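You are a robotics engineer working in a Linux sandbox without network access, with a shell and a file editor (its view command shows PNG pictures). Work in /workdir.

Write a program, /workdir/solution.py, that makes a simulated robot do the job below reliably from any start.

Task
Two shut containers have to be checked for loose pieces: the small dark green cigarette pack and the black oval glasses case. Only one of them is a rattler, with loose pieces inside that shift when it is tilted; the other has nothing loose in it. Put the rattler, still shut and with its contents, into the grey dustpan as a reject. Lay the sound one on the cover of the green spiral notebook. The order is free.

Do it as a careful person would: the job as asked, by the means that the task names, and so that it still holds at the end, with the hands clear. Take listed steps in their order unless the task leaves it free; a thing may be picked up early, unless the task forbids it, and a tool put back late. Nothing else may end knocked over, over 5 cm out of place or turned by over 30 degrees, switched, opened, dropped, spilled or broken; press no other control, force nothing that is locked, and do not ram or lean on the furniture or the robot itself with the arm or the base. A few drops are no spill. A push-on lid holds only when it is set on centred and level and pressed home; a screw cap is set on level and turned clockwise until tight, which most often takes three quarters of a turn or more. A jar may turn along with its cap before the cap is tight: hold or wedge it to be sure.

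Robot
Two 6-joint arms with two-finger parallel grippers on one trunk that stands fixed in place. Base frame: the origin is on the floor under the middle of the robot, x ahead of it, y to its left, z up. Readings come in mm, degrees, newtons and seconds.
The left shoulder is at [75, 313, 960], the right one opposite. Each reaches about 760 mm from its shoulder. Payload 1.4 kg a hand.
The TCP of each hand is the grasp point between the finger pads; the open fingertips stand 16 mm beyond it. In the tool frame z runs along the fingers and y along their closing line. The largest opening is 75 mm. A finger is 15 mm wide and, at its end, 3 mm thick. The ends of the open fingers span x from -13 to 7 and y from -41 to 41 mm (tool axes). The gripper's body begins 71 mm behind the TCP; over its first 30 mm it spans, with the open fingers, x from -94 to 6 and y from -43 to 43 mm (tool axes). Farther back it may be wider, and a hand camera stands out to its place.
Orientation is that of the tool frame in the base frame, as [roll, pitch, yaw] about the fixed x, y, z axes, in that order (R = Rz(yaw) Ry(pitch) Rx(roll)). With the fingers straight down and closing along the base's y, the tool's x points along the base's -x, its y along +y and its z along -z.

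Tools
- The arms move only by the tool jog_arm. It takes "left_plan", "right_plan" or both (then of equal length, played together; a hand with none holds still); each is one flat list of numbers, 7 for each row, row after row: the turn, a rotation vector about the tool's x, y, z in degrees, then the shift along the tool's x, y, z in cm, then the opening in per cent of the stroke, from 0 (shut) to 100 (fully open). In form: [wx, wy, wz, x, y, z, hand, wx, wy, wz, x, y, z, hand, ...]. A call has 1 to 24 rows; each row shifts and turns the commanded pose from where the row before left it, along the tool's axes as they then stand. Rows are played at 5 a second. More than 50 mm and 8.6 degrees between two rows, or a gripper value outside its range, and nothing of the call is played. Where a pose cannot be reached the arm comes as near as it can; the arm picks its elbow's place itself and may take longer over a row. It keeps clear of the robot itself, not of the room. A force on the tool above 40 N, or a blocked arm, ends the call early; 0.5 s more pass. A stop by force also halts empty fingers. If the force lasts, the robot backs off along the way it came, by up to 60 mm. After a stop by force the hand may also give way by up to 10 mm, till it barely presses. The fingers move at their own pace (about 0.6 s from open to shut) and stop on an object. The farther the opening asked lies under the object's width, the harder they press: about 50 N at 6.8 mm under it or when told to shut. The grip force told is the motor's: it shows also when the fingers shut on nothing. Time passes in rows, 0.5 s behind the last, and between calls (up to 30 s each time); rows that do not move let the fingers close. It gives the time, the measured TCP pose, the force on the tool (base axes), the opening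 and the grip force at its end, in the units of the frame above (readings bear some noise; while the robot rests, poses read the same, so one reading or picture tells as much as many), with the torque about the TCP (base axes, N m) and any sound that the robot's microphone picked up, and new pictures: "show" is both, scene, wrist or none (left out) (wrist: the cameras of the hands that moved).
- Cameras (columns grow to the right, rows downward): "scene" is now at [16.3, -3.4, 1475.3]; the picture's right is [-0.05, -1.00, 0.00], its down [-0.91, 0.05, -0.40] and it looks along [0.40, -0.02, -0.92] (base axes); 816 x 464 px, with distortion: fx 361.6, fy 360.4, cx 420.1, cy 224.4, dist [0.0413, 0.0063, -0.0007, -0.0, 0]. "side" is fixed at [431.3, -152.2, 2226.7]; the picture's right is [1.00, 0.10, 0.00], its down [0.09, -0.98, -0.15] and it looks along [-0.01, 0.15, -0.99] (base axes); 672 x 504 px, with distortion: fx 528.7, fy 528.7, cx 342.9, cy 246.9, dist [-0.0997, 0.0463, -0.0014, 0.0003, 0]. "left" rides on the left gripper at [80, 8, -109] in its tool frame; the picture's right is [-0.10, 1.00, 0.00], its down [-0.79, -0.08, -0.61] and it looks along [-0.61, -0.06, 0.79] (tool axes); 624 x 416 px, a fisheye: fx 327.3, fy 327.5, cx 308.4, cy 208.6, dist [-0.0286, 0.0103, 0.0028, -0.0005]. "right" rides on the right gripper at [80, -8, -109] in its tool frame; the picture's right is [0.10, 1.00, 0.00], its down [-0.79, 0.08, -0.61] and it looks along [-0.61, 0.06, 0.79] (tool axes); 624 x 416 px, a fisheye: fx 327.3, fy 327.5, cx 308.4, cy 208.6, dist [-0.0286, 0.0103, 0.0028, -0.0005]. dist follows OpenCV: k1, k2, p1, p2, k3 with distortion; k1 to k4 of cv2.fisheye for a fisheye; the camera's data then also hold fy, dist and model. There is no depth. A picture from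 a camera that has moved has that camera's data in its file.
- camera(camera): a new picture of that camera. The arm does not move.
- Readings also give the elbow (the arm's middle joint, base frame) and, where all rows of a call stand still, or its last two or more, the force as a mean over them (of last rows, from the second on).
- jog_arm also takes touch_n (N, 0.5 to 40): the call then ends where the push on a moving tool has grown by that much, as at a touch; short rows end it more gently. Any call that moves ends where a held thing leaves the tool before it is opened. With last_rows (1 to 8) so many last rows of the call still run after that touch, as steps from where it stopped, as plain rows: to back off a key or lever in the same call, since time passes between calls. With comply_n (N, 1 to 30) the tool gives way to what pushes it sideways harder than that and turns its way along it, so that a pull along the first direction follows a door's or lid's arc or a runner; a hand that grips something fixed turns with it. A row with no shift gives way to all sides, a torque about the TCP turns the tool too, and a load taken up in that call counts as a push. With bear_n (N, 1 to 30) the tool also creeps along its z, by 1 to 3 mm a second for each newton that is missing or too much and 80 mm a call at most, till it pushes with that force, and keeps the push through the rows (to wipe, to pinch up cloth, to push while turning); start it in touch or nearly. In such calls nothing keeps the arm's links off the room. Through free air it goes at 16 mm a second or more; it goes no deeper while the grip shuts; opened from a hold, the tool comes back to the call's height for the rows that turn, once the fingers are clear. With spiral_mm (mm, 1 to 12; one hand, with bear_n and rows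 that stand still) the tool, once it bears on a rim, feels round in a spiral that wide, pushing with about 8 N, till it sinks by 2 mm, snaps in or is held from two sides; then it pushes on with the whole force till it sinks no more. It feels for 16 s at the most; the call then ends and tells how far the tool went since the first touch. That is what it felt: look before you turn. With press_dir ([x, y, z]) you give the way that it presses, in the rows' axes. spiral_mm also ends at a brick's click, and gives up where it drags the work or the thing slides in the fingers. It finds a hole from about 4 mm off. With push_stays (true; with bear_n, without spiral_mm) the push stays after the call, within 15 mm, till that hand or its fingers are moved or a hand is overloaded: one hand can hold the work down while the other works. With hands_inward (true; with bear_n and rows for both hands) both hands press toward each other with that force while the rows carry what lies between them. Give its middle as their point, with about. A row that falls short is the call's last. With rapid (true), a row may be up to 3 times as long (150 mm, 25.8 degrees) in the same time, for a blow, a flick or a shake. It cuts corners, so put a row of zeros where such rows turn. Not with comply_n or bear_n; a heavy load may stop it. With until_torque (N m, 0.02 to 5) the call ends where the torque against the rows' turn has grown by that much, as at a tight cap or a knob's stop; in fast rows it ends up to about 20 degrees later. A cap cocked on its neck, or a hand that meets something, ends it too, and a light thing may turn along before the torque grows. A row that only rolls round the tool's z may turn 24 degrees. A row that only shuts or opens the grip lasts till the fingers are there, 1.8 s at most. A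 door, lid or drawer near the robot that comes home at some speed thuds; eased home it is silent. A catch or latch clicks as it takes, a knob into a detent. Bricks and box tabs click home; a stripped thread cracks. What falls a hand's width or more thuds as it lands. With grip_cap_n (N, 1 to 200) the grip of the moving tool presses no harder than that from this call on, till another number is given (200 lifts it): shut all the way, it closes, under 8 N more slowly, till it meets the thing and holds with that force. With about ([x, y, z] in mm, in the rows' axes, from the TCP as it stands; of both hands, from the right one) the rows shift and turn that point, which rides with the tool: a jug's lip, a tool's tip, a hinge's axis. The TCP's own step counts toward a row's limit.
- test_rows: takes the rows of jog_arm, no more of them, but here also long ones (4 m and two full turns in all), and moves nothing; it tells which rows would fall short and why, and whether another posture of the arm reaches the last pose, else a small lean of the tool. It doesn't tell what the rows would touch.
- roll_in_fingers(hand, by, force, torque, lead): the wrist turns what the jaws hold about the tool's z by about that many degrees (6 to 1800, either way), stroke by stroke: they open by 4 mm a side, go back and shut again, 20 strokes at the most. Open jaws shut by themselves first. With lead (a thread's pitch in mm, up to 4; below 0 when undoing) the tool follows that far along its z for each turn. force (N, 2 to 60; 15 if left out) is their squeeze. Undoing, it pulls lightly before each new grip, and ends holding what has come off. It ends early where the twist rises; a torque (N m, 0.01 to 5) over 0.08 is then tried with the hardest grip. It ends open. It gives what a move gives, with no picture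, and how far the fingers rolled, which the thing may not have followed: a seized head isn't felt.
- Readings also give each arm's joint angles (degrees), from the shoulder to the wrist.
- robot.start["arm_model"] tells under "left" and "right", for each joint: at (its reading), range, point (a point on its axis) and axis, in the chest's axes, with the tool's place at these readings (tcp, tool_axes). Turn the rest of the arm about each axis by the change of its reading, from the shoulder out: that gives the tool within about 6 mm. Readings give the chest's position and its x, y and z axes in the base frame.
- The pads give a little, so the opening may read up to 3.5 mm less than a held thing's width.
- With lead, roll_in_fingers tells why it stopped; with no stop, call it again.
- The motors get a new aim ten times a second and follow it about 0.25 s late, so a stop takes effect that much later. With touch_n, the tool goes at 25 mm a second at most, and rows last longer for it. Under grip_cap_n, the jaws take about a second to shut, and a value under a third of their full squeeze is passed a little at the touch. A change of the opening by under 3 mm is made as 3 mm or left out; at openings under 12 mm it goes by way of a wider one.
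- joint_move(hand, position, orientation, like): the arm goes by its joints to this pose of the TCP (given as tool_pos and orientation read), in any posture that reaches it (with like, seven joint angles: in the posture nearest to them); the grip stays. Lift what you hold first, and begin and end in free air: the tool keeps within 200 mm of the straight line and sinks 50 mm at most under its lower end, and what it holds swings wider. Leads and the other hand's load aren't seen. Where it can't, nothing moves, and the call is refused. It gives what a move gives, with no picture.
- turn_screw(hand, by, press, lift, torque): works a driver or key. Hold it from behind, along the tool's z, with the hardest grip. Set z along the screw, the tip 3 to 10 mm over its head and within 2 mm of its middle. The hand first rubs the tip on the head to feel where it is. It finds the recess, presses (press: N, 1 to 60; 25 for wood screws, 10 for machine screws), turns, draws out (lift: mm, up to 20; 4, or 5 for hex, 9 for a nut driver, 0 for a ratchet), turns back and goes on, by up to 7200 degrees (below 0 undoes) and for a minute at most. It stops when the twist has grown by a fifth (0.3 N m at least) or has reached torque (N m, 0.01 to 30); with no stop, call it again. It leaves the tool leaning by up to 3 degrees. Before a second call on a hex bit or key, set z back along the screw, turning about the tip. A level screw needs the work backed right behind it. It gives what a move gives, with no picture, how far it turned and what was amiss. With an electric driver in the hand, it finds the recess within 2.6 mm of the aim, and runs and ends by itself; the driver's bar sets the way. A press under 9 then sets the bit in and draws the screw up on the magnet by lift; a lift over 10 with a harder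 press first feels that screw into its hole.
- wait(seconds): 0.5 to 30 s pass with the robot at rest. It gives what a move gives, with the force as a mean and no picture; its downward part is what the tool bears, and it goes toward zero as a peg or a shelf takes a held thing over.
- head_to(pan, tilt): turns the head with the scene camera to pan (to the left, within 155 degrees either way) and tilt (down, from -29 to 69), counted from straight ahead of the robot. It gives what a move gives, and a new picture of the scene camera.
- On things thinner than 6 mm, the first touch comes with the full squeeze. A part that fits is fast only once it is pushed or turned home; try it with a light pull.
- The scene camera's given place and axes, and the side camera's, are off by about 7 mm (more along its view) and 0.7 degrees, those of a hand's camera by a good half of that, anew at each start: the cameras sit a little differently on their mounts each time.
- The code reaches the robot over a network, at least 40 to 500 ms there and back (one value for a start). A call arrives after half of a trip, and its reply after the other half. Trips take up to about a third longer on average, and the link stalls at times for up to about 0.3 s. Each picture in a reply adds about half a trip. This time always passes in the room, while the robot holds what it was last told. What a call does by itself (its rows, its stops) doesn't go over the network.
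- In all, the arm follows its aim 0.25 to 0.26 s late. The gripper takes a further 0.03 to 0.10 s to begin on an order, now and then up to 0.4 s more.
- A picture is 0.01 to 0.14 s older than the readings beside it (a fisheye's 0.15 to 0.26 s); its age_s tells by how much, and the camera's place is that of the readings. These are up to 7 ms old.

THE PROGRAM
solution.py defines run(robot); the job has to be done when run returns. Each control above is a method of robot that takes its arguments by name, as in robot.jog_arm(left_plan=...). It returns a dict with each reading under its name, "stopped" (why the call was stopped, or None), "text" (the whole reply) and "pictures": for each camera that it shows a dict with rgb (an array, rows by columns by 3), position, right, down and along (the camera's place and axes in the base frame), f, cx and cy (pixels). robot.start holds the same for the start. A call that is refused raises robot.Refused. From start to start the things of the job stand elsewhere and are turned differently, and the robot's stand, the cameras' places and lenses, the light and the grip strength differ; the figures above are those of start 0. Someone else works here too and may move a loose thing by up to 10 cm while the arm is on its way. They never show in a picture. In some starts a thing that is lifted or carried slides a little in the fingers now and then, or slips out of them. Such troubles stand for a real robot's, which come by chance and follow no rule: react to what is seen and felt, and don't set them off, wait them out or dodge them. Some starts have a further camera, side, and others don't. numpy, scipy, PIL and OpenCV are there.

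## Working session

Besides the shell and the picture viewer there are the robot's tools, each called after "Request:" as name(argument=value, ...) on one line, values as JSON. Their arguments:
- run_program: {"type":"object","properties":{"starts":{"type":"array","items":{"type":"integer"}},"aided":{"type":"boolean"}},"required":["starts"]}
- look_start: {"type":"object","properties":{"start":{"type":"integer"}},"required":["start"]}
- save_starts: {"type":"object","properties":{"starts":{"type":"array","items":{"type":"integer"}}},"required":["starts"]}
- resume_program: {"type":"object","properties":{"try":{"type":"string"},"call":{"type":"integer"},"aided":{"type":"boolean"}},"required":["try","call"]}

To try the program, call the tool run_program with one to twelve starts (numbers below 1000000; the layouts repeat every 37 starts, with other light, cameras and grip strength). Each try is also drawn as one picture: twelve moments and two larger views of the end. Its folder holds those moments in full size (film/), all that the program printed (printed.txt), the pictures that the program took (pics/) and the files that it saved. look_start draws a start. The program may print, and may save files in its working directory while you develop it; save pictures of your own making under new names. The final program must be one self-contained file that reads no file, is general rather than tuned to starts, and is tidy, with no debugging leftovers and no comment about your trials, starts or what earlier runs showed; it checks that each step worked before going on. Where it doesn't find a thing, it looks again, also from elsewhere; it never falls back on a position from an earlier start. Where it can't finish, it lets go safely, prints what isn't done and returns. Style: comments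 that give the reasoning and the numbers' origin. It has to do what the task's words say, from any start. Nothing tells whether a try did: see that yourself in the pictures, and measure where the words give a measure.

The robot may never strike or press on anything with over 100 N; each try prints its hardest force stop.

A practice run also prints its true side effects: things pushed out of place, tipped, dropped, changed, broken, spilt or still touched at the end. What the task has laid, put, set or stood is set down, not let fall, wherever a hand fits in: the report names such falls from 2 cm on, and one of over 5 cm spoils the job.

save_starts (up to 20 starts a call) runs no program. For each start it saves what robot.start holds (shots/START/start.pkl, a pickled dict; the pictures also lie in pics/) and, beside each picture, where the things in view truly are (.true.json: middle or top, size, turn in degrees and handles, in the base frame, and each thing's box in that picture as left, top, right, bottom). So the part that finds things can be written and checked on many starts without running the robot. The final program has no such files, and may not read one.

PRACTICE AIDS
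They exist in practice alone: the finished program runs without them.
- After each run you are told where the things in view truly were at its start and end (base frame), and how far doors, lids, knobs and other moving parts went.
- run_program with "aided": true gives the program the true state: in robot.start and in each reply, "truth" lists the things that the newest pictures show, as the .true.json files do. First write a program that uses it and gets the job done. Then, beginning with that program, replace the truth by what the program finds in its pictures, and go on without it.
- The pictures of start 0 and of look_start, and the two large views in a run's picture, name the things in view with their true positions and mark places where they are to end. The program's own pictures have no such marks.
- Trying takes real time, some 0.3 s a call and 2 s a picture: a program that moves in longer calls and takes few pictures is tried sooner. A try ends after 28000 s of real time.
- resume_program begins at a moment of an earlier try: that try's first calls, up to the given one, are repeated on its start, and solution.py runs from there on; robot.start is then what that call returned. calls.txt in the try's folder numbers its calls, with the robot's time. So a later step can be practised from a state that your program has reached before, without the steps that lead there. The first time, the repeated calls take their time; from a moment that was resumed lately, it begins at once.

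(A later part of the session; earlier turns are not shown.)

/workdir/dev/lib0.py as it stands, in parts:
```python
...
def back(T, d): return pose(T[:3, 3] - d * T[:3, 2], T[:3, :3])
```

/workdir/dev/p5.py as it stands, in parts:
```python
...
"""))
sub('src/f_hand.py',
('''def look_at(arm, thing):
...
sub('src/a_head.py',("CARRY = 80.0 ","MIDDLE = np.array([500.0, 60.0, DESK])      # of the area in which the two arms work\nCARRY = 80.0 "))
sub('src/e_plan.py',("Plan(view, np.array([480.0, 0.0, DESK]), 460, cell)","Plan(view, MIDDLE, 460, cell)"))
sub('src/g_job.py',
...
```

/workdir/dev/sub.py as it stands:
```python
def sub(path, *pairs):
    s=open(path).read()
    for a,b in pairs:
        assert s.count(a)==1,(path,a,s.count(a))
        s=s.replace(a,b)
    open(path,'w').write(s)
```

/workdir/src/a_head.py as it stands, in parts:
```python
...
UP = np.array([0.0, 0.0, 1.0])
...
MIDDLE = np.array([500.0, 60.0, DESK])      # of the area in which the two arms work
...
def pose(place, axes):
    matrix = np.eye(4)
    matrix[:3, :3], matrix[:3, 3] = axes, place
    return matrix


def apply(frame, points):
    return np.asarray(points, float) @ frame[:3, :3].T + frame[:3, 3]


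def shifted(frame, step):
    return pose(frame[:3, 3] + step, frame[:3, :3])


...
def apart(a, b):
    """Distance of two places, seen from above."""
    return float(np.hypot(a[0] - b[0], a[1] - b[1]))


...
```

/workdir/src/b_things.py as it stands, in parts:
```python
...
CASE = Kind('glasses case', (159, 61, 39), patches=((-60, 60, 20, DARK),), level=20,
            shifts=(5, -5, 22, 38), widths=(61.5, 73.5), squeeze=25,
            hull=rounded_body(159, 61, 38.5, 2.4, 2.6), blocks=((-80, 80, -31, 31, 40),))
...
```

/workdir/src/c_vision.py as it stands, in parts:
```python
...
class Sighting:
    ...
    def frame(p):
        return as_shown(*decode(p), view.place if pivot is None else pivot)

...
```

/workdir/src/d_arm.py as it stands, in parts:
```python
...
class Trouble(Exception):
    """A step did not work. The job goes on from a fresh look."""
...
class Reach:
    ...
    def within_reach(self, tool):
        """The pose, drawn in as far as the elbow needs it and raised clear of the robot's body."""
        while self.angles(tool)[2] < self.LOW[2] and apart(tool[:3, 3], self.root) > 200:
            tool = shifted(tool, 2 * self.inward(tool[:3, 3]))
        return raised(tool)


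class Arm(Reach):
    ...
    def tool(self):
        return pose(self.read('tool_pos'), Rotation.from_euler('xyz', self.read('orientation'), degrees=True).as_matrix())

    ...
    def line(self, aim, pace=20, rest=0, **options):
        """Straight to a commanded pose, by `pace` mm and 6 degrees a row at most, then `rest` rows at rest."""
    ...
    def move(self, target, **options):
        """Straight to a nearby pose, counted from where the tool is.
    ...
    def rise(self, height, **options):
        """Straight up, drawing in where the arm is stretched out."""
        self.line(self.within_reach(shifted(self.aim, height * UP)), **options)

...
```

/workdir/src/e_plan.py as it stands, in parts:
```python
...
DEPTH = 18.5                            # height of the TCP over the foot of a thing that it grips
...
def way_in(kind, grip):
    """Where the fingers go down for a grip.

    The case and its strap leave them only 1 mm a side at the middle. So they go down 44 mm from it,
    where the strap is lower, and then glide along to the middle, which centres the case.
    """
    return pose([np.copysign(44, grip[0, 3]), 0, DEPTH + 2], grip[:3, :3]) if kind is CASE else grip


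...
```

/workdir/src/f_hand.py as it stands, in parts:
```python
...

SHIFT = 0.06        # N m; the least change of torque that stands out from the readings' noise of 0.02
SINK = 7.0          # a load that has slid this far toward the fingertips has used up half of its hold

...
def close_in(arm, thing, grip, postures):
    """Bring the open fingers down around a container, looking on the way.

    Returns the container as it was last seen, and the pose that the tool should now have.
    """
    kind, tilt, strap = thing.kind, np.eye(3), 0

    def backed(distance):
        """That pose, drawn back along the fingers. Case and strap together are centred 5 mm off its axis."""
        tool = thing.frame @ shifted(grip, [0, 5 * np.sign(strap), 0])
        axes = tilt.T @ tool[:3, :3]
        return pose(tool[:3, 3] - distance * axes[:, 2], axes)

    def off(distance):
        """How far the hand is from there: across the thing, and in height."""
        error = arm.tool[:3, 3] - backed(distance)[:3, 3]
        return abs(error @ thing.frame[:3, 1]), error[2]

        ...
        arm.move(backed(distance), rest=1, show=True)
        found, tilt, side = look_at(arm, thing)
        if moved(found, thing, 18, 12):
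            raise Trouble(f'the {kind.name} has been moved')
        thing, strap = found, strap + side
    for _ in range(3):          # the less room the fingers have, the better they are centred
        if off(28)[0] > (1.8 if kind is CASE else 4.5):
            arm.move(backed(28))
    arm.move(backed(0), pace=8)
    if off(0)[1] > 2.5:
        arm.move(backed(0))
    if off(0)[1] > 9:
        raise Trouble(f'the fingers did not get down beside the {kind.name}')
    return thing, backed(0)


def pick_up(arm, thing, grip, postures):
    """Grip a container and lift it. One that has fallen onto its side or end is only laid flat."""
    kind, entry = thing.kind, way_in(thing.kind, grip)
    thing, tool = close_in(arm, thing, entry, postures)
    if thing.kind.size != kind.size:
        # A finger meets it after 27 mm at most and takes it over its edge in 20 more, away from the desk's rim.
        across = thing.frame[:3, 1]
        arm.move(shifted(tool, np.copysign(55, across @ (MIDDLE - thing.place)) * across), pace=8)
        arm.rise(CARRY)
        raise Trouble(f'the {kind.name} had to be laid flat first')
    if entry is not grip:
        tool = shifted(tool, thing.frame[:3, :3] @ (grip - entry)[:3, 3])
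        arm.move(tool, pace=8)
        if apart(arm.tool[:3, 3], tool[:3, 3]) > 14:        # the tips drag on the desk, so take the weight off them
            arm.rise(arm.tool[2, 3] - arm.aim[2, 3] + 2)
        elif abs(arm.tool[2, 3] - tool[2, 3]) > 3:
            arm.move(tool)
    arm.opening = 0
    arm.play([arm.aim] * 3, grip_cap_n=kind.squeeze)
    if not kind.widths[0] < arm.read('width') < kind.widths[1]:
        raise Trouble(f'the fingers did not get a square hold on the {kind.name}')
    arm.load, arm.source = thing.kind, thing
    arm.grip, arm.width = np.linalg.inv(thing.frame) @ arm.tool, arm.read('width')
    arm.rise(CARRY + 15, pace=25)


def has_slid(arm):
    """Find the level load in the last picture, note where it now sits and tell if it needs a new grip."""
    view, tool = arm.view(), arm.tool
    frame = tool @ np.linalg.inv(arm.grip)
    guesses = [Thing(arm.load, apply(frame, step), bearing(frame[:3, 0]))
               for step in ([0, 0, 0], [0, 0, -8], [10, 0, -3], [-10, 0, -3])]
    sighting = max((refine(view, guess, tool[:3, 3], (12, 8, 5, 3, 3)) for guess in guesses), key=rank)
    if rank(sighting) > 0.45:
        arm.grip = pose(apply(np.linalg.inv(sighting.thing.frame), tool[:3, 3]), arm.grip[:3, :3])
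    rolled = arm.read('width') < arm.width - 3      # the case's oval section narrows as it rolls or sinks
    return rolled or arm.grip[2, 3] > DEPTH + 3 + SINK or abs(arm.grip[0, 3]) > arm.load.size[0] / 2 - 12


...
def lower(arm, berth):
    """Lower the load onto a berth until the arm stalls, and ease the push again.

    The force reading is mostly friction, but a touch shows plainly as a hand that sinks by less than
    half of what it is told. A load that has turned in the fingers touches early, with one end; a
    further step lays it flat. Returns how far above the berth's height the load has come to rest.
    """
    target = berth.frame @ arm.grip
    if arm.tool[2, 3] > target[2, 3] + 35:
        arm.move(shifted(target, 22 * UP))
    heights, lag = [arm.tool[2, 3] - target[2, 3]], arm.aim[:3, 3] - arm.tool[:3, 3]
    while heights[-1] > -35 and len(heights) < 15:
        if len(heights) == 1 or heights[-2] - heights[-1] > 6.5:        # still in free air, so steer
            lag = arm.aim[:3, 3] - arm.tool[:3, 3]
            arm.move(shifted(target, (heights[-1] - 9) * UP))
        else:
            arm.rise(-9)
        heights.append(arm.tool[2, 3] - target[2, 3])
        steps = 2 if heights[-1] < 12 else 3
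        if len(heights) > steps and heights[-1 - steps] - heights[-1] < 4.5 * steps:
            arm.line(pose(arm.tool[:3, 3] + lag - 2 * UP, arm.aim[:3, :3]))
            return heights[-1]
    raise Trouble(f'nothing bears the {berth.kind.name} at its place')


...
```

```bash
cd /workdir; cat src/c_vision.py
```

```text
# ------------------------------------------------------------------------------------ vision

class View:
    """A picture with its camera's geometry and a mask of the pixels that can be used."""

    def __init__(self, picture):
        self.place = np.array(picture['position'], float)
        u, _, v = np.linalg.svd(np.array([picture['right'], picture['down'], picture['along']], float))
        self.axes = u @ v
        self.focal = np.array([picture['f'], picture.get('fy', picture['f'])])
        self.centre = np.array([picture['cx'], picture['cy']])
        self.dist = np.array(picture.get('dist', np.zeros(5)), float)
        self.fisheye = picture.get('model') == 'fisheye'
        # Logarithms make edges equally strong in bright and dim light; the 6 calms the grain of black.
        rgb = np.asarray(picture['rgb'], np.float32)
        self.log = np.log(cv2.GaussianBlur(rgb, (0, 0), 0.6) + 6)
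        red, green, blue = np.moveaxis(self.log, 2, 0)
        dark = -self.log.max(axis=2)
        # Most of the room is light grey, which gives its brightness and the camera's colour cast. The
        # greens looked for are far from red but may lean to blue.
        cast = np.clip(np.median(green - red), -0.2, 0.15)
        self.features = np.dstack([dark - np.percentile(dark, 30), np.minimum(green - red - cast, green - blue + 0.25)])
        dark, green = np.moveaxis(self.features, 2, 0)
        # Glare adds white to the glossy pack, which thins its green as much as it lightens it.
        unglared = green * np.exp(np.clip(0.8 - dark, 0, 0.5))
        light = np.minimum((0.8 - dark) / 0.3, (0.25 - green) / 0.1)
        black = np.minimum((dark - 0.45) / 0.3, (0.35 - np.abs(green)) / 0.1)
        self.paint = np.clip(np.dstack([black, (unglared - 0.05) / 0.1, light]), 0, 1)
        self.novel = np.ones(rgb.shape[:2], np.float32)         # 0 where the middle of a container can't be
        self.usable = np.zeros(rgb.shape[:2], np.uint8)
        self.usable[2:-2, 2:-2] = 1
        if self.fisheye:        # the corners beyond 64 degrees are black
            v, u = np.indices(self.usable.shape)
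            self.usable[np.hypot(u - self.centre[0], v - self.centre[1]) > 1.03 * self.focal[0]] = 0

    def pixels(self, points):
        q = (np.asarray(points, float) - self.place) @ self.axes.T
        k = self.dist
        if self.fisheye:
            r = np.maximum(np.hypot(q[..., 0], q[..., 1]), 1e-9)
            t = np.arctan2(r, q[..., 2])
            xy = q[..., :2] * (t * np.polyval([k[3], k[2], k[1], k[0], 1], np.minimum(t * t, 1.5)) / r)[..., None]
        else:
            x, y = (q[..., i] / np.maximum(q[..., 2], 1.0) for i in (0, 1))
            r2 = np.minimum(x * x + y * y, 3.0)     # the lens model holds only inside the picture
            g = np.polyval([k[4], k[1], k[0], 1], r2)
            xy = np.stack([x * g + 2 * k[2] * x * y + k[3] * (r2 + 2 * x * x),
                           y * g + 2 * k[3] * x * y + k[2] * (r2 + 2 * y * y)], axis=-1)
        return np.clip(xy * self.focal + self.centre, -5000, 5000)

    def sample(self, image, pixels):
        """The image's values at a 2-D array of pixels, and whether each of them can be used."""
        u, v = (np.ascontiguousarray(pixels[..., i], np.float32) for i in (0, 1))
        return (cv2.remap(image, u, v, cv2.INTER_LINEAR, borderMode=cv2.BORDER_REPLICATE),
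                cv2.remap(self.usable, u, v, cv2.INTER_NEAREST) > 0)

    def hide(self, points, margin=4):
        """Mask whatever lies behind the convex hull of these points."""
        hull = cv2.convexHull(np.round(self.pixels(points)).astype(np.int32))
        cv2.fillConvexPoly(self.usable, hull, 0)
        cv2.polylines(self.usable, [hull], True, 0, 2 * margin)

    def rule_out(self, earlier):
        """Note as clutter all that looks as it did in an earlier view; the head repeats a pose within 2 pixels."""
        near = np.ones((5, 5))
        change = np.maximum(cv2.erode(earlier.log, near) - self.log, self.log - cv2.dilate(earlier.log, near))
        changed = (cv2.blur(change.max(axis=2), (3, 3)) > 0.2) | (earlier.usable == 0)
        self.novel = np.float32(cv2.dilate(np.uint8(changed), np.ones((21, 21))))


def cut(lines, spacing):
    """Cut polylines into short pieces: their starts, their ends and their sort of edge."""
    starts, ends, sorts = [], [], []
    for line, sort in lines:
        points = along(line, 2 + int(np.linalg.norm(np.diff(line, axis=0), axis=1).sum() / spacing))
        starts.append(points[:-1])
        ends.append(points[1:])
        sorts += [sort] * (len(points) - 1)
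    return np.vstack(starts), np.vstack(ends), np.array(sorts)


def edges_of(kind, eye, pieces):
    """The edges that a thing shows to a camera at `eye`, both in the thing's own frame."""
    lines = list(kind.lines)
    if kind.hull is not None:
        sight = -eye / np.linalg.norm(eye)
        right = np.cross(sight, [1.0, 0.0, 0.0])
        right /= np.linalg.norm(right)
        q = (kind.hull - eye) @ np.array([right, np.cross(right, sight), sight]).T
        rim = cv2.convexHull((1000 * q[:, :2] / q[:, 2:]).astype(np.float32), returnPoints=False).ravel()
        lines.append((kind.hull[np.r_[rim, rim[0]]], DARK))
    return cut(lines, 2 * (kind.size[0] + kind.size[1]) / pieces)


def fit_edges(view, edges, project, spread, reaches):
    """Adjust parameters until a model's edges lie on the picture's.

    edges(p) gives the model's pieces of edge, project(p, points) their pixels. The parameters start
    at zero and are held there with the standard deviations `spread`. Each round looks for edges as
    many pixels to either side as `reaches` says. Returns the parameters, the share of the model's
    edges that is in view, and the share of those that the picture confirms.
    """
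    spread = np.asarray(spread, float)
    p = np.zeros(len(spread))
    for reach in reaches:
        starts, ends, sorts = edges(p)
        middles = (starts + ends) / 2
        at = project(p, middles)
        run = project(p, ends) - project(p, starts)
        normal = run[:, ::-1] * [1, -1] / np.maximum(np.linalg.norm(run, axis=1), 1e-6)[:, None]
        # A step is the difference of the means to both sides. They are wide in the early rounds, so
        # that print and the case's thin strap hardly count. All is sampled in half pixels.
        band = max(4, min(int(1.4 * reach), 20))
        steps = np.arange(-2 * reach, 2 * reach + 1) / 2
        across = (np.arange(-2 * reach - band, 2 * reach + band) + 0.5) / 2
        profile, usable = view.sample(view.features, at[:, None] + across[:, None] * normal[:, None])
        profile = np.where((sorts == GREEN)[:, None], profile[..., 1], profile[..., 0])
        sums = np.cumsum(np.pad(profile, ((0, 0), (1, 0))), axis=1)
        rise = (sums[:, 2 * band:] - 2 * sums[:, band:-band] + sums[:, :-2 * band]) / band
        rise *= usable[:, 2 * band - 1:] & usable[:, :1 - 2 * band]
        rise[sorts == ANY] = np.abs(rise[sorts == ANY])
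        best = np.argmax(rise * np.exp(-0.5 * (steps / (reach + 2)) ** 2), axis=1)
        rows = np.arange(len(best))
        peak = np.clip(rise - 0.6 * rise[rows, best][:, None], 0, None) * (np.abs(steps - steps[best][:, None]) <= 2)
        offset = peak @ steps / np.maximum(peak.sum(axis=1), 1e-9)
        seen = usable[:, usable.shape[1] // 2]
        found = seen & (rise[rows, best] > 0.1)         # about three times the grain
        slope = np.stack([((project(p + 0.01 * step, middles) - at) * normal).sum(axis=1) / 0.01
                          for step in np.diag(spread)], axis=1)
        change = np.zeros(len(p))
        for scale in np.geomspace(reach, max(reach / 5, 0.7), 6):
            # Stray edges (shadows, print, the case's strap) fade as the scale shrinks. Neighbouring
            # pieces err alike, so each counts as uncertain by three times the scale.
            weight = found / (1 + ((offset - slope @ change) / scale) ** 2) ** 2 / (3 * scale) ** 2
            change = np.linalg.solve(slope.T * weight @ slope + np.eye(len(p)), slope.T * weight @ offset - p / spread)
        p = p + change * spread
    confirmed = found & (np.abs(offset - slope @ change) < 1.6)
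    return p, seen.mean(), confirmed.sum() / max(seen.sum(), 1)


@dataclass(frozen=True, eq=False)
class Sighting:
    thing: Thing
    tilt: np.ndarray        # rotation from the camera's reported axes to its true ones
    seen: float             # share of its edges that is in view
    quality: float          # share of those that is confirmed; halved if its colours are wrong


def as_shown(thing, tilt, pivot):
    """The pose in which a thing shows to a camera that is tilted about a pivot without knowing it."""
    return pose(pivot - tilt.T @ pivot, tilt.T) @ thing.frame


def refine(view, thing, pivot=None, reaches=(6, 4, 3, 3)):
    """Fit a thing that lies level near this guess.

    Its height is fitted too, by its size in the picture. With a pivot (the TCP, for a hand's camera)
    so is the hand's tilt, as the hand lies up to 6 degrees from its reading.
    """
    def decode(p):
        tilt = np.eye(3) if pivot is None else Rotation.from_rotvec([p[4], p[5], 0]).as_matrix()
        return replace(thing, place=thing.place + p[:3], yaw=thing.yaw + p[3]), tilt

    def frame(p):
        return as_shown(*decode(p), view.place if pivot is None else pivot)

    spread = [30, 30, 10, 0.3] + ([] if pivot is None else [rad(3), rad(3)])
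    p, seen, confirmed = fit_edges(
        view, lambda p: edges_of(thing.kind, apply(np.linalg.inv(frame(p)), view.place), 120),
        lambda p, points: view.pixels(apply(frame(p), points)), spread, reaches)
    colours = [1.0]
    for spots, colour in thing.kind.spots():
        paint, usable = view.sample(view.paint, view.pixels(apply(frame(p), spots))[None])
        if usable.any():        # print, glare or a thing on top may cover up to 40 % of a patch
            colours.append(paint[..., colour][usable].mean() / 0.6)
    return Sighting(*decode(p), seen, confirmed * (1 + min(colours)) / 2)


class Plan:
    """A picture laid flat on a level plane: a square of cells, rows along x and columns along y."""

    def __init__(self, view, middle, radius, cell):
        self.cell = cell
        ticks = np.arange(-radius, radius + cell, cell)
        self.places = np.asarray(middle, float) + np.stack(
            [*np.meshgrid(ticks, ticks, indexing='ij'), np.zeros((len(ticks),) * 2)], axis=-1)
        self.pixels = view.pixels(self.places)


def candidates(view, kind, middle, radius, count):
    """The likeliest poses of a thing within a radius: its edges are slid and turned over the plan."""
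    cell, step = (3.0, rad(9)) if kind.size[0] < 100 else (5.0, rad(4))
    pad = int((0.5 * np.hypot(*kind.size[:2]) + 60) / cell)
    plan = Plan(view, middle + kind.level * UP, radius + pad * cell, cell)
    features, usable = view.sample(cv2.GaussianBlur(view.features, (0, 0), 1.5 if view.fisheye else 0.4), plan.pixels)
    features = cv2.GaussianBlur(features, (0, 0), 1.0)
    usable = cv2.erode(usable.astype(np.uint8), np.ones((3, 3)))
    slopes = [[np.float32(usable * g) for g in np.gradient(features[..., k])] for k in (0, 1)]
    paint = cv2.GaussianBlur(view.sample(view.paint, plan.pixels)[0] * usable[..., None], (0, 0), 1.0)
    matches = {}

    def match(sort, sector):
        """How well each cell suits an edge that faces this way; capped, so no one edge rules."""
        if (sort, sector) not in matches:
            gx, gy = slopes[int(sort == GREEN)]
            c, s = np.float32(np.cos(sector * np.pi / 18)), np.float32(np.sin(sector * np.pi / 18))
            across, aslant = gx * c + gy * s, np.abs(gy * c - gx * s)
            fit = (0.5 * np.abs(across) if sort == ANY else across) - 0.5 * aslant
            matches[sort, sector] = np.clip(fit / 0.12, 0, 1)
        return matches[sort, sector]

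    side = len(usable) - 2 * pad
    best, best_yaw = np.zeros((side, side), np.float32), np.zeros((side, side))
    for yaw in np.arange(0, 2 * np.pi if kind.two_ended else np.pi, step):
        frame = Thing(kind, middle, yaw).frame
        starts, ends, sorts = edges_of(kind, apply(np.linalg.inv(frame), view.place), 28)
        rays = apply(frame, np.stack([starts, ends])) - view.place
        flat = view.place + rays * (middle[2] + kind.level - view.place[2]) / rays[..., 2:] - middle
        score = np.zeros_like(best)
        for start, end, sort in zip(*flat, sorts):
            i, j = pad + np.clip(np.round((start + end)[:2] / 2 / cell).astype(int), -pad, pad)
            score += match(sort, int(round(bearing(end - start) * 18 / np.pi + 9)) % 36)[i:i + side, j:j + side]
        colours = [sum(paint[i:i + side, j:j + side, colour] for i, j in
                       pad + np.round((apply(frame, spots) - middle)[:, :2] / cell).astype(int)) / len(spots)
                   for spots, colour in kind.spots()]
        score *= (1 + np.minimum(np.min(colours, axis=0) / 0.6, 1)) / len(sorts)
        best_yaw[score > best] = yaw
        best = np.maximum(best, score)
    # What stands upright at the desk's back, such as a book's spine, can look like a container lying far behind it.
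    to_middle, *to_roots = (np.linalg.norm((plan.places - centre)[pad:-pad, pad:-pad, :2], axis=2)
                            for centre in (middle, *ROOTS.values()))
    best *= (to_middle < radius) & (np.minimum(*to_roots) < REACH + kind.size[1] / 2)
    if kind.hull is not None:
        best *= view.sample(view.novel, plan.pixels[pad:-pad, pad:-pad])[0]
    found = []
    for _ in range(count):
        i, j = np.unravel_index(np.argmax(best), best.shape)
        found.append(Thing(kind, plan.places[i + pad, j + pad] - kind.level * UP, best_yaw[i, j]))
        cv2.circle(best, (int(j), int(i)), int(kind.size[1] / 3 / cell), 0, -1)
    return found


# A thing's outline changes with the angle that it is seen from, so the desk is searched in six parts.
TILES = np.array([[x, y, DESK] for x in (360, 680) for y in (-350, 50, 450)])


def moved(a, b, distance, degrees):
    return apart(a.place, b.place) > distance or abs(wrap(2 * (a.yaw - b.yaw))) / 2 > rad(degrees)


def rank(sighting, expected=None):
    """How sure a sighting is. Where the thing is expected it needs less proof, as glare may hide half of it."""
    trust = 1.35 if expected and not moved(sighting.thing, expected, 45, 20) else 1
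    return sighting.quality * min(1, sighting.seen + 0.4) * trust


def find_from_afar(view, kind, middles=TILES, radius=260, expected=None):
    """The best sighting of a thing around one of these places, on a support of their height."""
    guesses = [guess for middle in middles for guess in candidates(view, kind, middle, radius, 3)]
    guesses += [expected] if expected else []
    if kind.two_ended:
        guesses += [replace(guess, yaw=guess.yaw + np.pi) for guess in guesses]
    best = max((refine(view, guess) for guess in guesses), key=partial(rank, expected=expected))
    # From so far, size tells the height poorly: slide the thing along the line of sight to its support.
    sight = best.thing.place - view.place
    return replace(best, thing=replace(best.thing, place=view.place + sight * (middles[0][2] - view.place[2]) / sight[2]))


def find_from_hand(view, expected, pivot):
    """The best sighting of a thing near where it is expected, or up to 130 mm off if it was moved."""
    kind, reaches, key = expected.kind, (18, 12, 8, 5, 3, 3), partial(rank, expected=expected)
    guesses = [expected] + candidates(view, kind, expected.place, 130, 3)
    if kind.two_ended:
        guesses += [replace(guess, yaw=guess.yaw + np.pi) for guess in guesses[1:]]
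    best = max((refine(view, guess, pivot, reaches) for guess in guesses), key=key)
    # A fit may have caught on a shadow or on the strap, so try again from a little to each side.
    again = [replace(best.thing, place=apply(best.thing.frame, step) * [1, 1, 0] + expected.place * UP)
             for step in ([0, 0, 0], [12, 0, 0], [-12, 0, 0], [0, 5, 0], [0, -5, 0])]
    if kind.glossy:
        again += [replace(guess, kind=replace(kind, hull=kind.hull[kind.hull[:, 2] > 0])) for guess in again]
    best = max([best] + [refine(view, guess, pivot, reaches[1:]) for guess in again], key=key)
    return replace(best, thing=replace(best.thing, kind=kind))


def or_upset(sighting, postures, find, expected):
    """This sighting, unless it is doubtful and find(posture) fits clearly better for one of the postures."""
    others = [find(posture) for posture in postures if rank(sighting) < 0.85]
    return max([sighting] + others, key=lambda other: rank(other, expected) * (1.17 if other is sighting else 1))


def strap_side(view, frame):
    """Above zero if the case's strap, a dark line 2 mm wide, shows on its +y side; below zero if on the other."""
    x, across = np.meshgrid(np.linspace(-32, 32, 17), np.arange(-8.0, 7.0), indexing='ij')
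    strengths = []
    for side in (1, -1):
        points = np.stack([x, side * (strap_reach(x) + across), np.full_like(x, CASE.level)], axis=-1)
        dark, usable = view.sample(view.features[..., DARK], view.pixels(apply(frame, points)))
        line = (dark[:, 2:-2] - np.maximum(dark[:, :-4], dark[:, 4:])) * (usable[:, :-4] & usable[:, 4:])
        strengths.append(np.clip(line, 0, None).max(axis=1).mean())
    return strengths[0] - strengths[1]


def fit_mount(view, tool):
    """Where the open fingers truly are in a hand camera's picture.

    The camera sits some 3 mm off on its mount, half of what the case leaves free beside each finger.
    Returns the shift, in the tool's axes, and the share of the fingers' outline that was confirmed.
    """
    outline = np.array([[6.5, 58.5, -45], [6.5, 49.5, -24], [6.5, 45, -12], [6.5, 42.5, 0], [6.5, 40.5, 12],
                        [6, 39, 17], [0, 38, 17], [-6, 37.5, 13], [-13, 37.5, 6], [-25, 37.5, -12], [-40, 37.5, -35]])
    edges = cut([(outline, DARK), (outline[::-1] * [1, -1, 1], DARK)], 2.0)
    shift, _, confirmed = fit_edges(view, lambda p: edges, lambda p, points: view.pixels(apply(tool, points + p)),
                                    [4, 4, 4], (24, 14, 9, 5, 3, 3))
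    return shift, confirmed


def hide_hand(view, tool, width):
    """Mask the fingers and the gripper's body in its own camera's picture."""
    for side in (1, -1):
        for part in ([[7, 0, 17], [7, 4, 14], [-13, 0, 8], [7, 8, -14], [-27, 0, -14]],
                     [[7, 8, -14], [-27, 0, -14], [7, 27, -54], [7, 27, -68], [-65, 0, -68]]):
            view.hide(apply(tool, (np.array(part) + [0, width / 2, 0]) * [1, side, 1]))
    view.hide(apply(tool, [[6, y, z] for y in range(-60, 61, 20) for z in (-62, -100)]))
```

```bash
cd /workdir; export OMP_NUM_THREADS=1; cat dev/t34.py; ls runs | tail -30; cat dev/tr.sh dev/short.py
```

```text
# in-hand estimates against the truth
import sys,glob,pickle; sys.path.insert(0,'dev')
exec(open('dev/vt.py').read()); exec(open('src/d_arm.py').read())
K={k.name:k for k in KINDS}
def holds(pats):
    for f in sorted(sum([glob.glob(f'runs/{p}/log.pkl') for p in pats],[])):
        L=pickle.load(open(f,'rb')); cur=None
        for e in L:
            if 'side' not in e: continue
            if not e['load']:
                if cur: yield cur
                cur=None; continue
            T=tool_of(e['r'],e['side']); t=[x for x in e['r'].get('truth') or [] if x['name']==e['load']]
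            if cur is None: cur=dict(run=f.split('/')[1],kind=K[e['load']],grip=e['grip'],pics=[],T0=T,t0=t and t[0])
            p=(e['r'].get('pictures') or {}).get(e['side'])
            if p and t: cur['pics'].append(dict(n=e['n'],T=T,p=p,mount=e['mount'],w=e['r'][e['side']+'_width'],t=t[0],grip=e['grip']))
def rel(T,t,grip):
    F=T@np.linalg.inv(grip); return (T[:3,3]-t['centre'])@turn(2,bearing(F[:3,0]))
if __name__=='__main__':
    for h in holds(sys.argv[1:]):
        if h['kind'] is CASE and h['pics']:
            r0=rel(h['T0'],h['t0'],h['grip'])
            print(h['run'][4:],'l%.0f'%np.degrees(np.arccos(-h['grip'][2,2])),'x0 %.0f'%h['grip'][0,3],'|',' '.join('%.0f,%.0f/%.0f,%.0f'%(*(q['grip']-h['grip'])[[0,2],3],*(rel(q['T'],q['t'],h['grip'])-r0)[[0,2]]) for q in h['pics'][1::max(1,len(h['pics'])//4)]))
033_start16
033_start18
033_start21
033_start25
033_start5
034_start4
035_start12
035_start4
036_start0
036_start16
036_start21
036_start34
036_start5
037_start12
037_start17
038_start12
038_start17
038_start5
040_start148
040_start149
040_start150
040_start151
040_start152
040_start154
040_start155
040_start156
040_start157
040_start158
040_start159
040_start164
#!/bin/sh
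# tr.sh RUN FROM TO : trace lines
grep -v "see notebook\|see dustpan" runs/$1/trace.txt | cut -c1-${4:-140} | awk -v a=$2 -v b=$3 '$1 ~ /^[0-9]+$/ {n=$1} n>=a && n<=b'
import pickle,sys
for run in sys.argv[1:]:
    for e in pickle.load(open(f'runs/{run}/log.pkl','rb')):
        for t in e['r'].get('text','').split('\n'):
            if 'out of reach' in t: print(run,e['n'],e['ph'],t.split('can: ')[1][:150],[(s,e['r'][s+'_tool_pos'],e['r'][s+'_joint angles']) for s in ('left','right') if s+'_plan' in e['k']])
```

```bash
cd /workdir; export OMP_NUM_THREADS=1; python dev/t34.py '040_*' '036_*'; sed 's/is CASE and/is PACK and/' dev/t34.py > dev/t34p.py; python dev/t34p.py '040_*'
```

```text
start0 l1 x0 -10 | -5,3/-8,-4 -5,2/-8,-7 -5,2/-2,-8
start0 l41 x0 4 | 
start16 l27 x0 1 | 2,4/-0,0 2,4/-0,2 1,5/-0,1 1,5/-5,6 -4,8/-5,5
start16 l28 x0 4 | 7,-1/2,0 9,1/3,0 9,1/2,-0
start21 l28 x0 -4 | -15,0/-3,1 -15,0/-3,1 -16,2/-3,0 -16,2/-4,1 -16,2/-3,2
start34 l19 x0 13 | 17,5/-4,-1 18,5/-4,1 18,5/6,5
start5 l2 x0 32 | 10,2/-6,5 9,1/-5,4 12,2/-5,3 13,3/-5,3 13,3/-2,4
start148 l42 x0 -12 | 0,0/-1,-2 0,0/-2,-5 0,0/-14,9
start148 l45 x0 -11 | 8,-0/0,1 12,-0/-0,0 21,-0/-3,1 33,-0/-4,2 39,-0/-15,9
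start149 l36 x0 15 | 3,-1/7,0 2,0/6,1 2,0/5,1
start150 l20 x0 -5 | -4,1/2,1 -4,1/1,0 -4,1/1,1 -4,1/-0,2
start151 l28 x0 -8 | -8,3/-10,3 -13,4/-9,3 -13,4/-12,6 -2,4/-16,8 -2,4/-22,8
start151 l18 x0 -5 | 
start152 l23 x0 -3 | 0,0/-5,3 0,0/-9,2 0,0/-10,2 0,0/-12,2
start154 l36 x0 7 | -1,2/-1,4 -1,2/-1,4 -1,2/2,6
start155 l26 x0 -8 | 0,2/-1,1 1,2/-1,0 1,2/1,2
start155 l28 x0 5 | 
start156 l22 x0 16 | 6,0/-0,1 4,1/-1,1 4,1/2,1
start157 l20 x0 8 | 9,1/-2,-1 9,1/-2,0 9,1/-3,1
start158 l18 x0 8 | 7,0/-0,1 7,0/-0,1 7,1/-0,1 7,1/-0,1 7,1/1,2
start159 l21 x0 -5 | -10,2/-12,-2 -10,2/-12,-2 -10,2/6,0
start164 l29 x0 -11 | 2,2/-1,0 2,2/0,0 2,3/-0,0 2,3/-0,1 2,3/-0,1
start148 l29 x0 -1 | 0,0/2,-1 -3,3/2,-1 -5,7/3,-1 -5,8/2,-1 -5,8/-12,-2
start148 l20 x0 2 | 
start149 l37 x0 -1 | 0,0/-4,-2 0,0/-4,-2 0,0/-3,-2 0,0/-4,-2 0,0/9,-7
start149 l22 x0 -2 | 
start150 l33 x0 13 | 0,0/1,1 0,0/0,-0 0,0/1,0 0,0/2,4
start150 l18 x0 -2 | 
start151 l17 x0 -3 | 2,-0/6,11 2,6/5,13 2,6/8,13
start151 l18 x0 1 | 
start152 l17 x0 1 | 1,5/-1,7 2,7/-1,7 2,7/-1,7 2,7/-1,7 2,7/5,12
start152 l20 x0 1 | 
start154 l37 x0 -0 | -1,0/5,-1 -1,0/5,-1 -1,0/9,-1
start154 l19 x0 -3 | 
start155 l34 x0 -2 | 0,0/2,-1 -1,1/-2,5 -1,8/0,8 -2,8/1,10
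start155 l20 x0 -1 | 
start156 l35 x0 -0 | 0,0/3,1 0,0/2,0 0,0/-5,3
start156 l18 x0 1 | 
start157 l35 x0 -13 | -3,1/-1,-1 -3,1/-2,-1 -3,1/-2,-1 -3,1/-2,-0
start157 l35 x0 1 | 
start158 l38 x0 -1 | 0,0/2,1 0,0/2,1 0,0/2,1 0,0/2,2
start158 l19 x0 3 | 
start159 l43 x0 -3 | 0,0/-9,0 0,0/-9,0 0,0/6,0
start159 l26 x0 -4 | 
start164 l26 x0 -1 | -0,0/-1,-3 -0,0/-1,-2 -0,0/-0,-2
start164 l47 x0 24 | 
start164 l47 x0 14 | 
```

```bash
cd /workdir; export OMP_NUM_THREADS=1; python - <<'P'
import sys; sys.path.insert(0,'dev')
from sub import sub
sub('src/f_hand.py',
("SHIFT = 0.06        # N m; the least change of torque that stands out from the readings' noise of 0.02\n",
 "SHIFT = 0.12        # N m; a change of torque that stands out from the joints' friction, which makes up to 0.09\n"),
("""    arm.move(backed(0), pace=8)
    if off(0)[1] > 2.5:
        arm.move(backed(0))
    if off(0)[1] > 9:
        raise Trouble(f'the fingers did not get down beside the {kind.name}')
    return thing, backed(0)
""",
"""    # The camera tells heights only within 12 mm. So the tips are sent 7 mm too deep, where the soft arm
    # lays them on the desk with a few newtons, and the push is then taken back.
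    lag = np.clip(arm.aim[2, 3] - arm.tool[2, 3], -8, 2)
    arm.move(shifted(backed(0), -7 * UP), pace=8)
    if off(0)[1] > 13:
        raise Trouble(f'the fingers did not get down beside the {kind.name}')
    arm.rise(arm.tool[2, 3] + lag + 3.5 - arm.aim[2, 3])
    return replace(thing, place=thing.place + (off(0)[1] + 2) * UP)
"""),
("""    Returns the container as it was last seen, and the pose that the tool should now have.
""","""    Returns the container as it was last seen, at the height that the fingertips felt.
"""),
("""    thing, tool = close_in(arm, thing, entry, postures)
""","""    thing = close_in(arm, thing, entry, postures)
"""),
("""        arm.move(shifted(tool, np.copysign(55, across @ (MIDDLE - thing.place)) * across), pace=8)
""","""        step = np.copysign(55, across @ (MIDDLE - thing.place)) * across + 8 * UP
        arm.line(arm.within_reach(shifted(arm.aim, step)), pace=8)
"""),
("""        tool = shifted(tool, thing.frame[:3, :3] @ (grip - entry)[:3, 3])
        arm.move(tool, pace=8)
        if apart(arm.tool[:3, 3], tool[:3, 3]) > 14:        # the tips drag on the desk, so take the weight off them
            arm.rise(arm.tool[2, 3] - arm.aim[2, 3] + 2)
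        elif abs(arm.tool[2, 3] - tool[2, 3]) > 3:
            arm.move(tool)
""","""        def left_to_glide():
            return grip[0, 3] - apply(np.linalg.inv(thing.frame), arm.tool[:3, 3])[0]

        arm.line(arm.within_reach(shifted(arm.aim, left_to_glide() * thing.frame[:3, 0])), pace=8)
        if abs(left_to_glide()) > 20:
            raise Trouble(f'the fingers did not glide along the {kind.name}')
"""),
("""        arm.grip = pose(apply(np.linalg.inv(sighting.thing.frame), tool[:3, 3]), arm.grip[:3, :3])
""","""        place = apply(np.linalg.inv(sighting.thing.frame), tool[:3, 3])
        if arm.load is CASE:        # too little shows of its ends to tell a shift along it
            place[0] = arm.grip[0, 3]
        arm.grip = pose(place, arm.grip[:3, :3])
"""),
("""            arm.line(pose(arm.tool[:3, 3] + lag - 2 * UP, arm.aim[:3, :3]))
""","""            arm.line(arm.within_reach(pose(arm.tool[:3, 3] + lag - 2 * UP, arm.aim[:3, :3])))
"""))
sub('src/e_plan.py',("0, DEPTH + 2], grip[:3, :3]) if kind is CASE","0, DEPTH], grip[:3, :3]) if kind is CASE"))
P
sh dev/build.sh dev/tail.py; sed -n 1,80p runs/040_start148/trace.txt | cut -c1-150 | grep -v "see notebook\|see dustpan" | head -60
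```

```text
== survey
1 l t2.2 n7 at[146 565 1005] err[-1 -2 1] e88 F[-1 -5 -4] w74.9 g0   
2 r t5.1 n10 at[140 -570 1005] err[-7 -2 1] e88 F[0 3 -2] w74.9 g0   
   see pack [606 260 743] -54  q0.87 s1.00 [0.0 0.0] TRUE [619 269 753] -146.0 t0
   see case [363 116 743] 174  q0.99 s1.00 [0.0 0.0] TRUE [372 119 763] -6.0 t1
   plan left lean 40 shift 5 case [648 99 756] 173
== pick_up case [363 116 743] 174
4 l t12.1 n10 at[328 114 840] err[3 -6 2] e142 F[-0 0 4] w74.9 g0 T[372 119 763] t1  
   see case [368 103 750] 172  q0.86 s1.00 [1.1 1.0] TRUE [372 119 763] -6.0 t1
   strap 1.19
5 l t14.1 n4 at[367 104 812] err[-2 0 -2] e138 F[-2 2 1] w74.9 g0 T[372 119 763] t1  
   see case [371 107 751] 172  q0.78 s0.87 [0.6 0.6] TRUE [372 119 763] -6.0 t1
   strap 1.35
6 l t15.8 n3 at[396 98 797] err[-2 -0 2] e133 F[-3 2 2] w74.9 g0 T[372 119 763] t1  
   see case [369 109 752] 170  q0.69 s0.77 [0.7 0.7] TRUE [372 119 763] -6.0 t1
   strap 1.24
7 l t17.2 n1 at[399 97 797] err[4 -4 5] e133 F[-0 -1 3] w74.9 g0 T[372 119 763] t1  
8 l t18.4 n1 at[393 102 791] err[3 -2 3] e134 F[-4 2 1] w74.9 g0 T[372 119 763] t1  
9 l t20.0 n4 at[407 99 769] err[-2 -0 0] e131 F[-4 1 3] w74.9 g0 T[372 119 763] t1  
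10 l t21.8 n5 at[381 103 769] err[6 -1 -1] e138 F[2 -2 -1] w74.9 g0 T[372 119 763] t0  
11 l t23.5 n3 at[380 103 769] err[5 -1 -1] e138 F[1 -0 0] w67.6 g24 T[371 121 763] t1  
12 l t25.8 n4 at[370 108 857] err[-5 4 -8] e133 F[1 0 -3] w67.6 g21 T[361 125 841] t14  
13 l t27.9 n6 at[569 94 845] err[1 1 -0] e84 F[-6 3 -1] w67.6 g21 T[557 102 829] t16  
   held [-12.0 4.8 17.4] False TRUE dz 35 t16
15 l t35.7 n27 at[564 97 842] err[-4 4 -3] e85 F[-1 2 -0] w66.3 g23 T[551 108 828] t18  
   held [-12.0 4.8 17.4] False TRUE dz 34 t18
16 l t40.4 n18 at[566 96 846] err[-2 3 0] e85 F[-5 3 0] w63.2 g24 T[552 106 835] t24  
   held [-12.0 4.8 17.4] True TRUE dz 30 t24
   check [0.050] 0 False
17 l t42.3 n4 at[662 110 854] err[-6 1 -6] e41 F[-16 6 -2] w63.2 g24 T[637 120 829] t22  
   held [-12.0 4.8 17.4] True TRUE dz 45 t22
   goals moved False
19 l t44.4 n3 at[674 106 812] err[-0 -3 4] e43 F[4 -1 0] w63.2 g24 T[656 112 799] t25  
   goals moved False
== lower case [657 115 763] 173
22 l t48.6 n1 at[667 108 791] err[0 -0 0] e47 F[-1 0 -0] w53.6 g22 T[658 114 785] t39  
!! lower left arm: stopped in row 1 (left hand): the held thing left the tool; the commanded pose is now the measured one
== recover
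23 l t50.2 n4 at[662 110 839] err[-5 2 -14] e40 F[-9 3 -2] w51.2 g23 T[651 114 831] t44  
24 l t52.9 n9 at[376 108 842] err[-4 5 -7] e134 F[4 -3 -3] w51.2 g22 T[372 121 836] t42  
== lower case [369 109 752] 170
25 l t54.4 n3 at[383 99 800] err[0 2 3] e138 F[0 -0 3] w51.2 g22 T[379 112 794] t44  
26 l t55.4 n1 at[380 101 791] err[-0 1 2] e138 F[1 -0 3] w51.2 g22 T[375 114 785] t43  
27 l t56.5 n1 at[378 103 782] err[-2 1 2] e138 F[1 -2 2] w51.2 g22 T[374 115 776] t43  
28 l t57.5 n1 at[381 102 777] err[-1 0 7] e138 F[-3 1 5] w51.0 g22 T[377 113 773] t44  
29 l t58.5 n1 at[390 98 777] err[7 -4 15] e138 F[-4 4 9] w51.0 g21 T[386 110 773] t46  
30 l t59.5 n1 at[391 98 778] err[-1 1 5] e136 F[-4 2 1] w51.0 g21 T[386 109 774] t46  
  -> 7.8
31 l t61.0 n2 at[392 98 777] err[0 0 4] e136 F[-3 2 1] w74.9 g0 T[384 106 769] t23  
32 l t63.0 n6 at[390 99 867] err[-2 2 -6] e129 F[2 -1 -3] w74.9 g0 T[380 81 763] t15  
== survey
33 l t66.3 n12 at[146 568 1003] err[-1 1 -0] e88 F[-1 -4 -2] w74.9 g0 T[380 81 763] t15  
   see pack [606 260 743] -54  q0.86 s1.00 [0.0 0.0] TRUE [619 269 753] -146.0 t0
   see case [371 78 743] 171  q0.96 s1.00 [0.0 0.0] TRUE [380 81 763] -9.0 t15
   plan left lean 45 shift 5 case [651 71 763] 128
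== pick_up case [376 65 750] 171
35 l t73.9 n12 at[332 73 838] err[-1 1 1] e140 F[1 -1 1] w74.9 g0 T[380 81 763] t15  
   see case [373 64 750] 169  q0.88 s0.95 [-0.2 1.9] TRUE [380 81 763] -9.0 t15
   strap 1.03
36 l t75.9 n4 at[370 59 811] err[-3 2 -0] e135 F[-4 2 0] w74.9 g0 T[380 81 763] t15  
```

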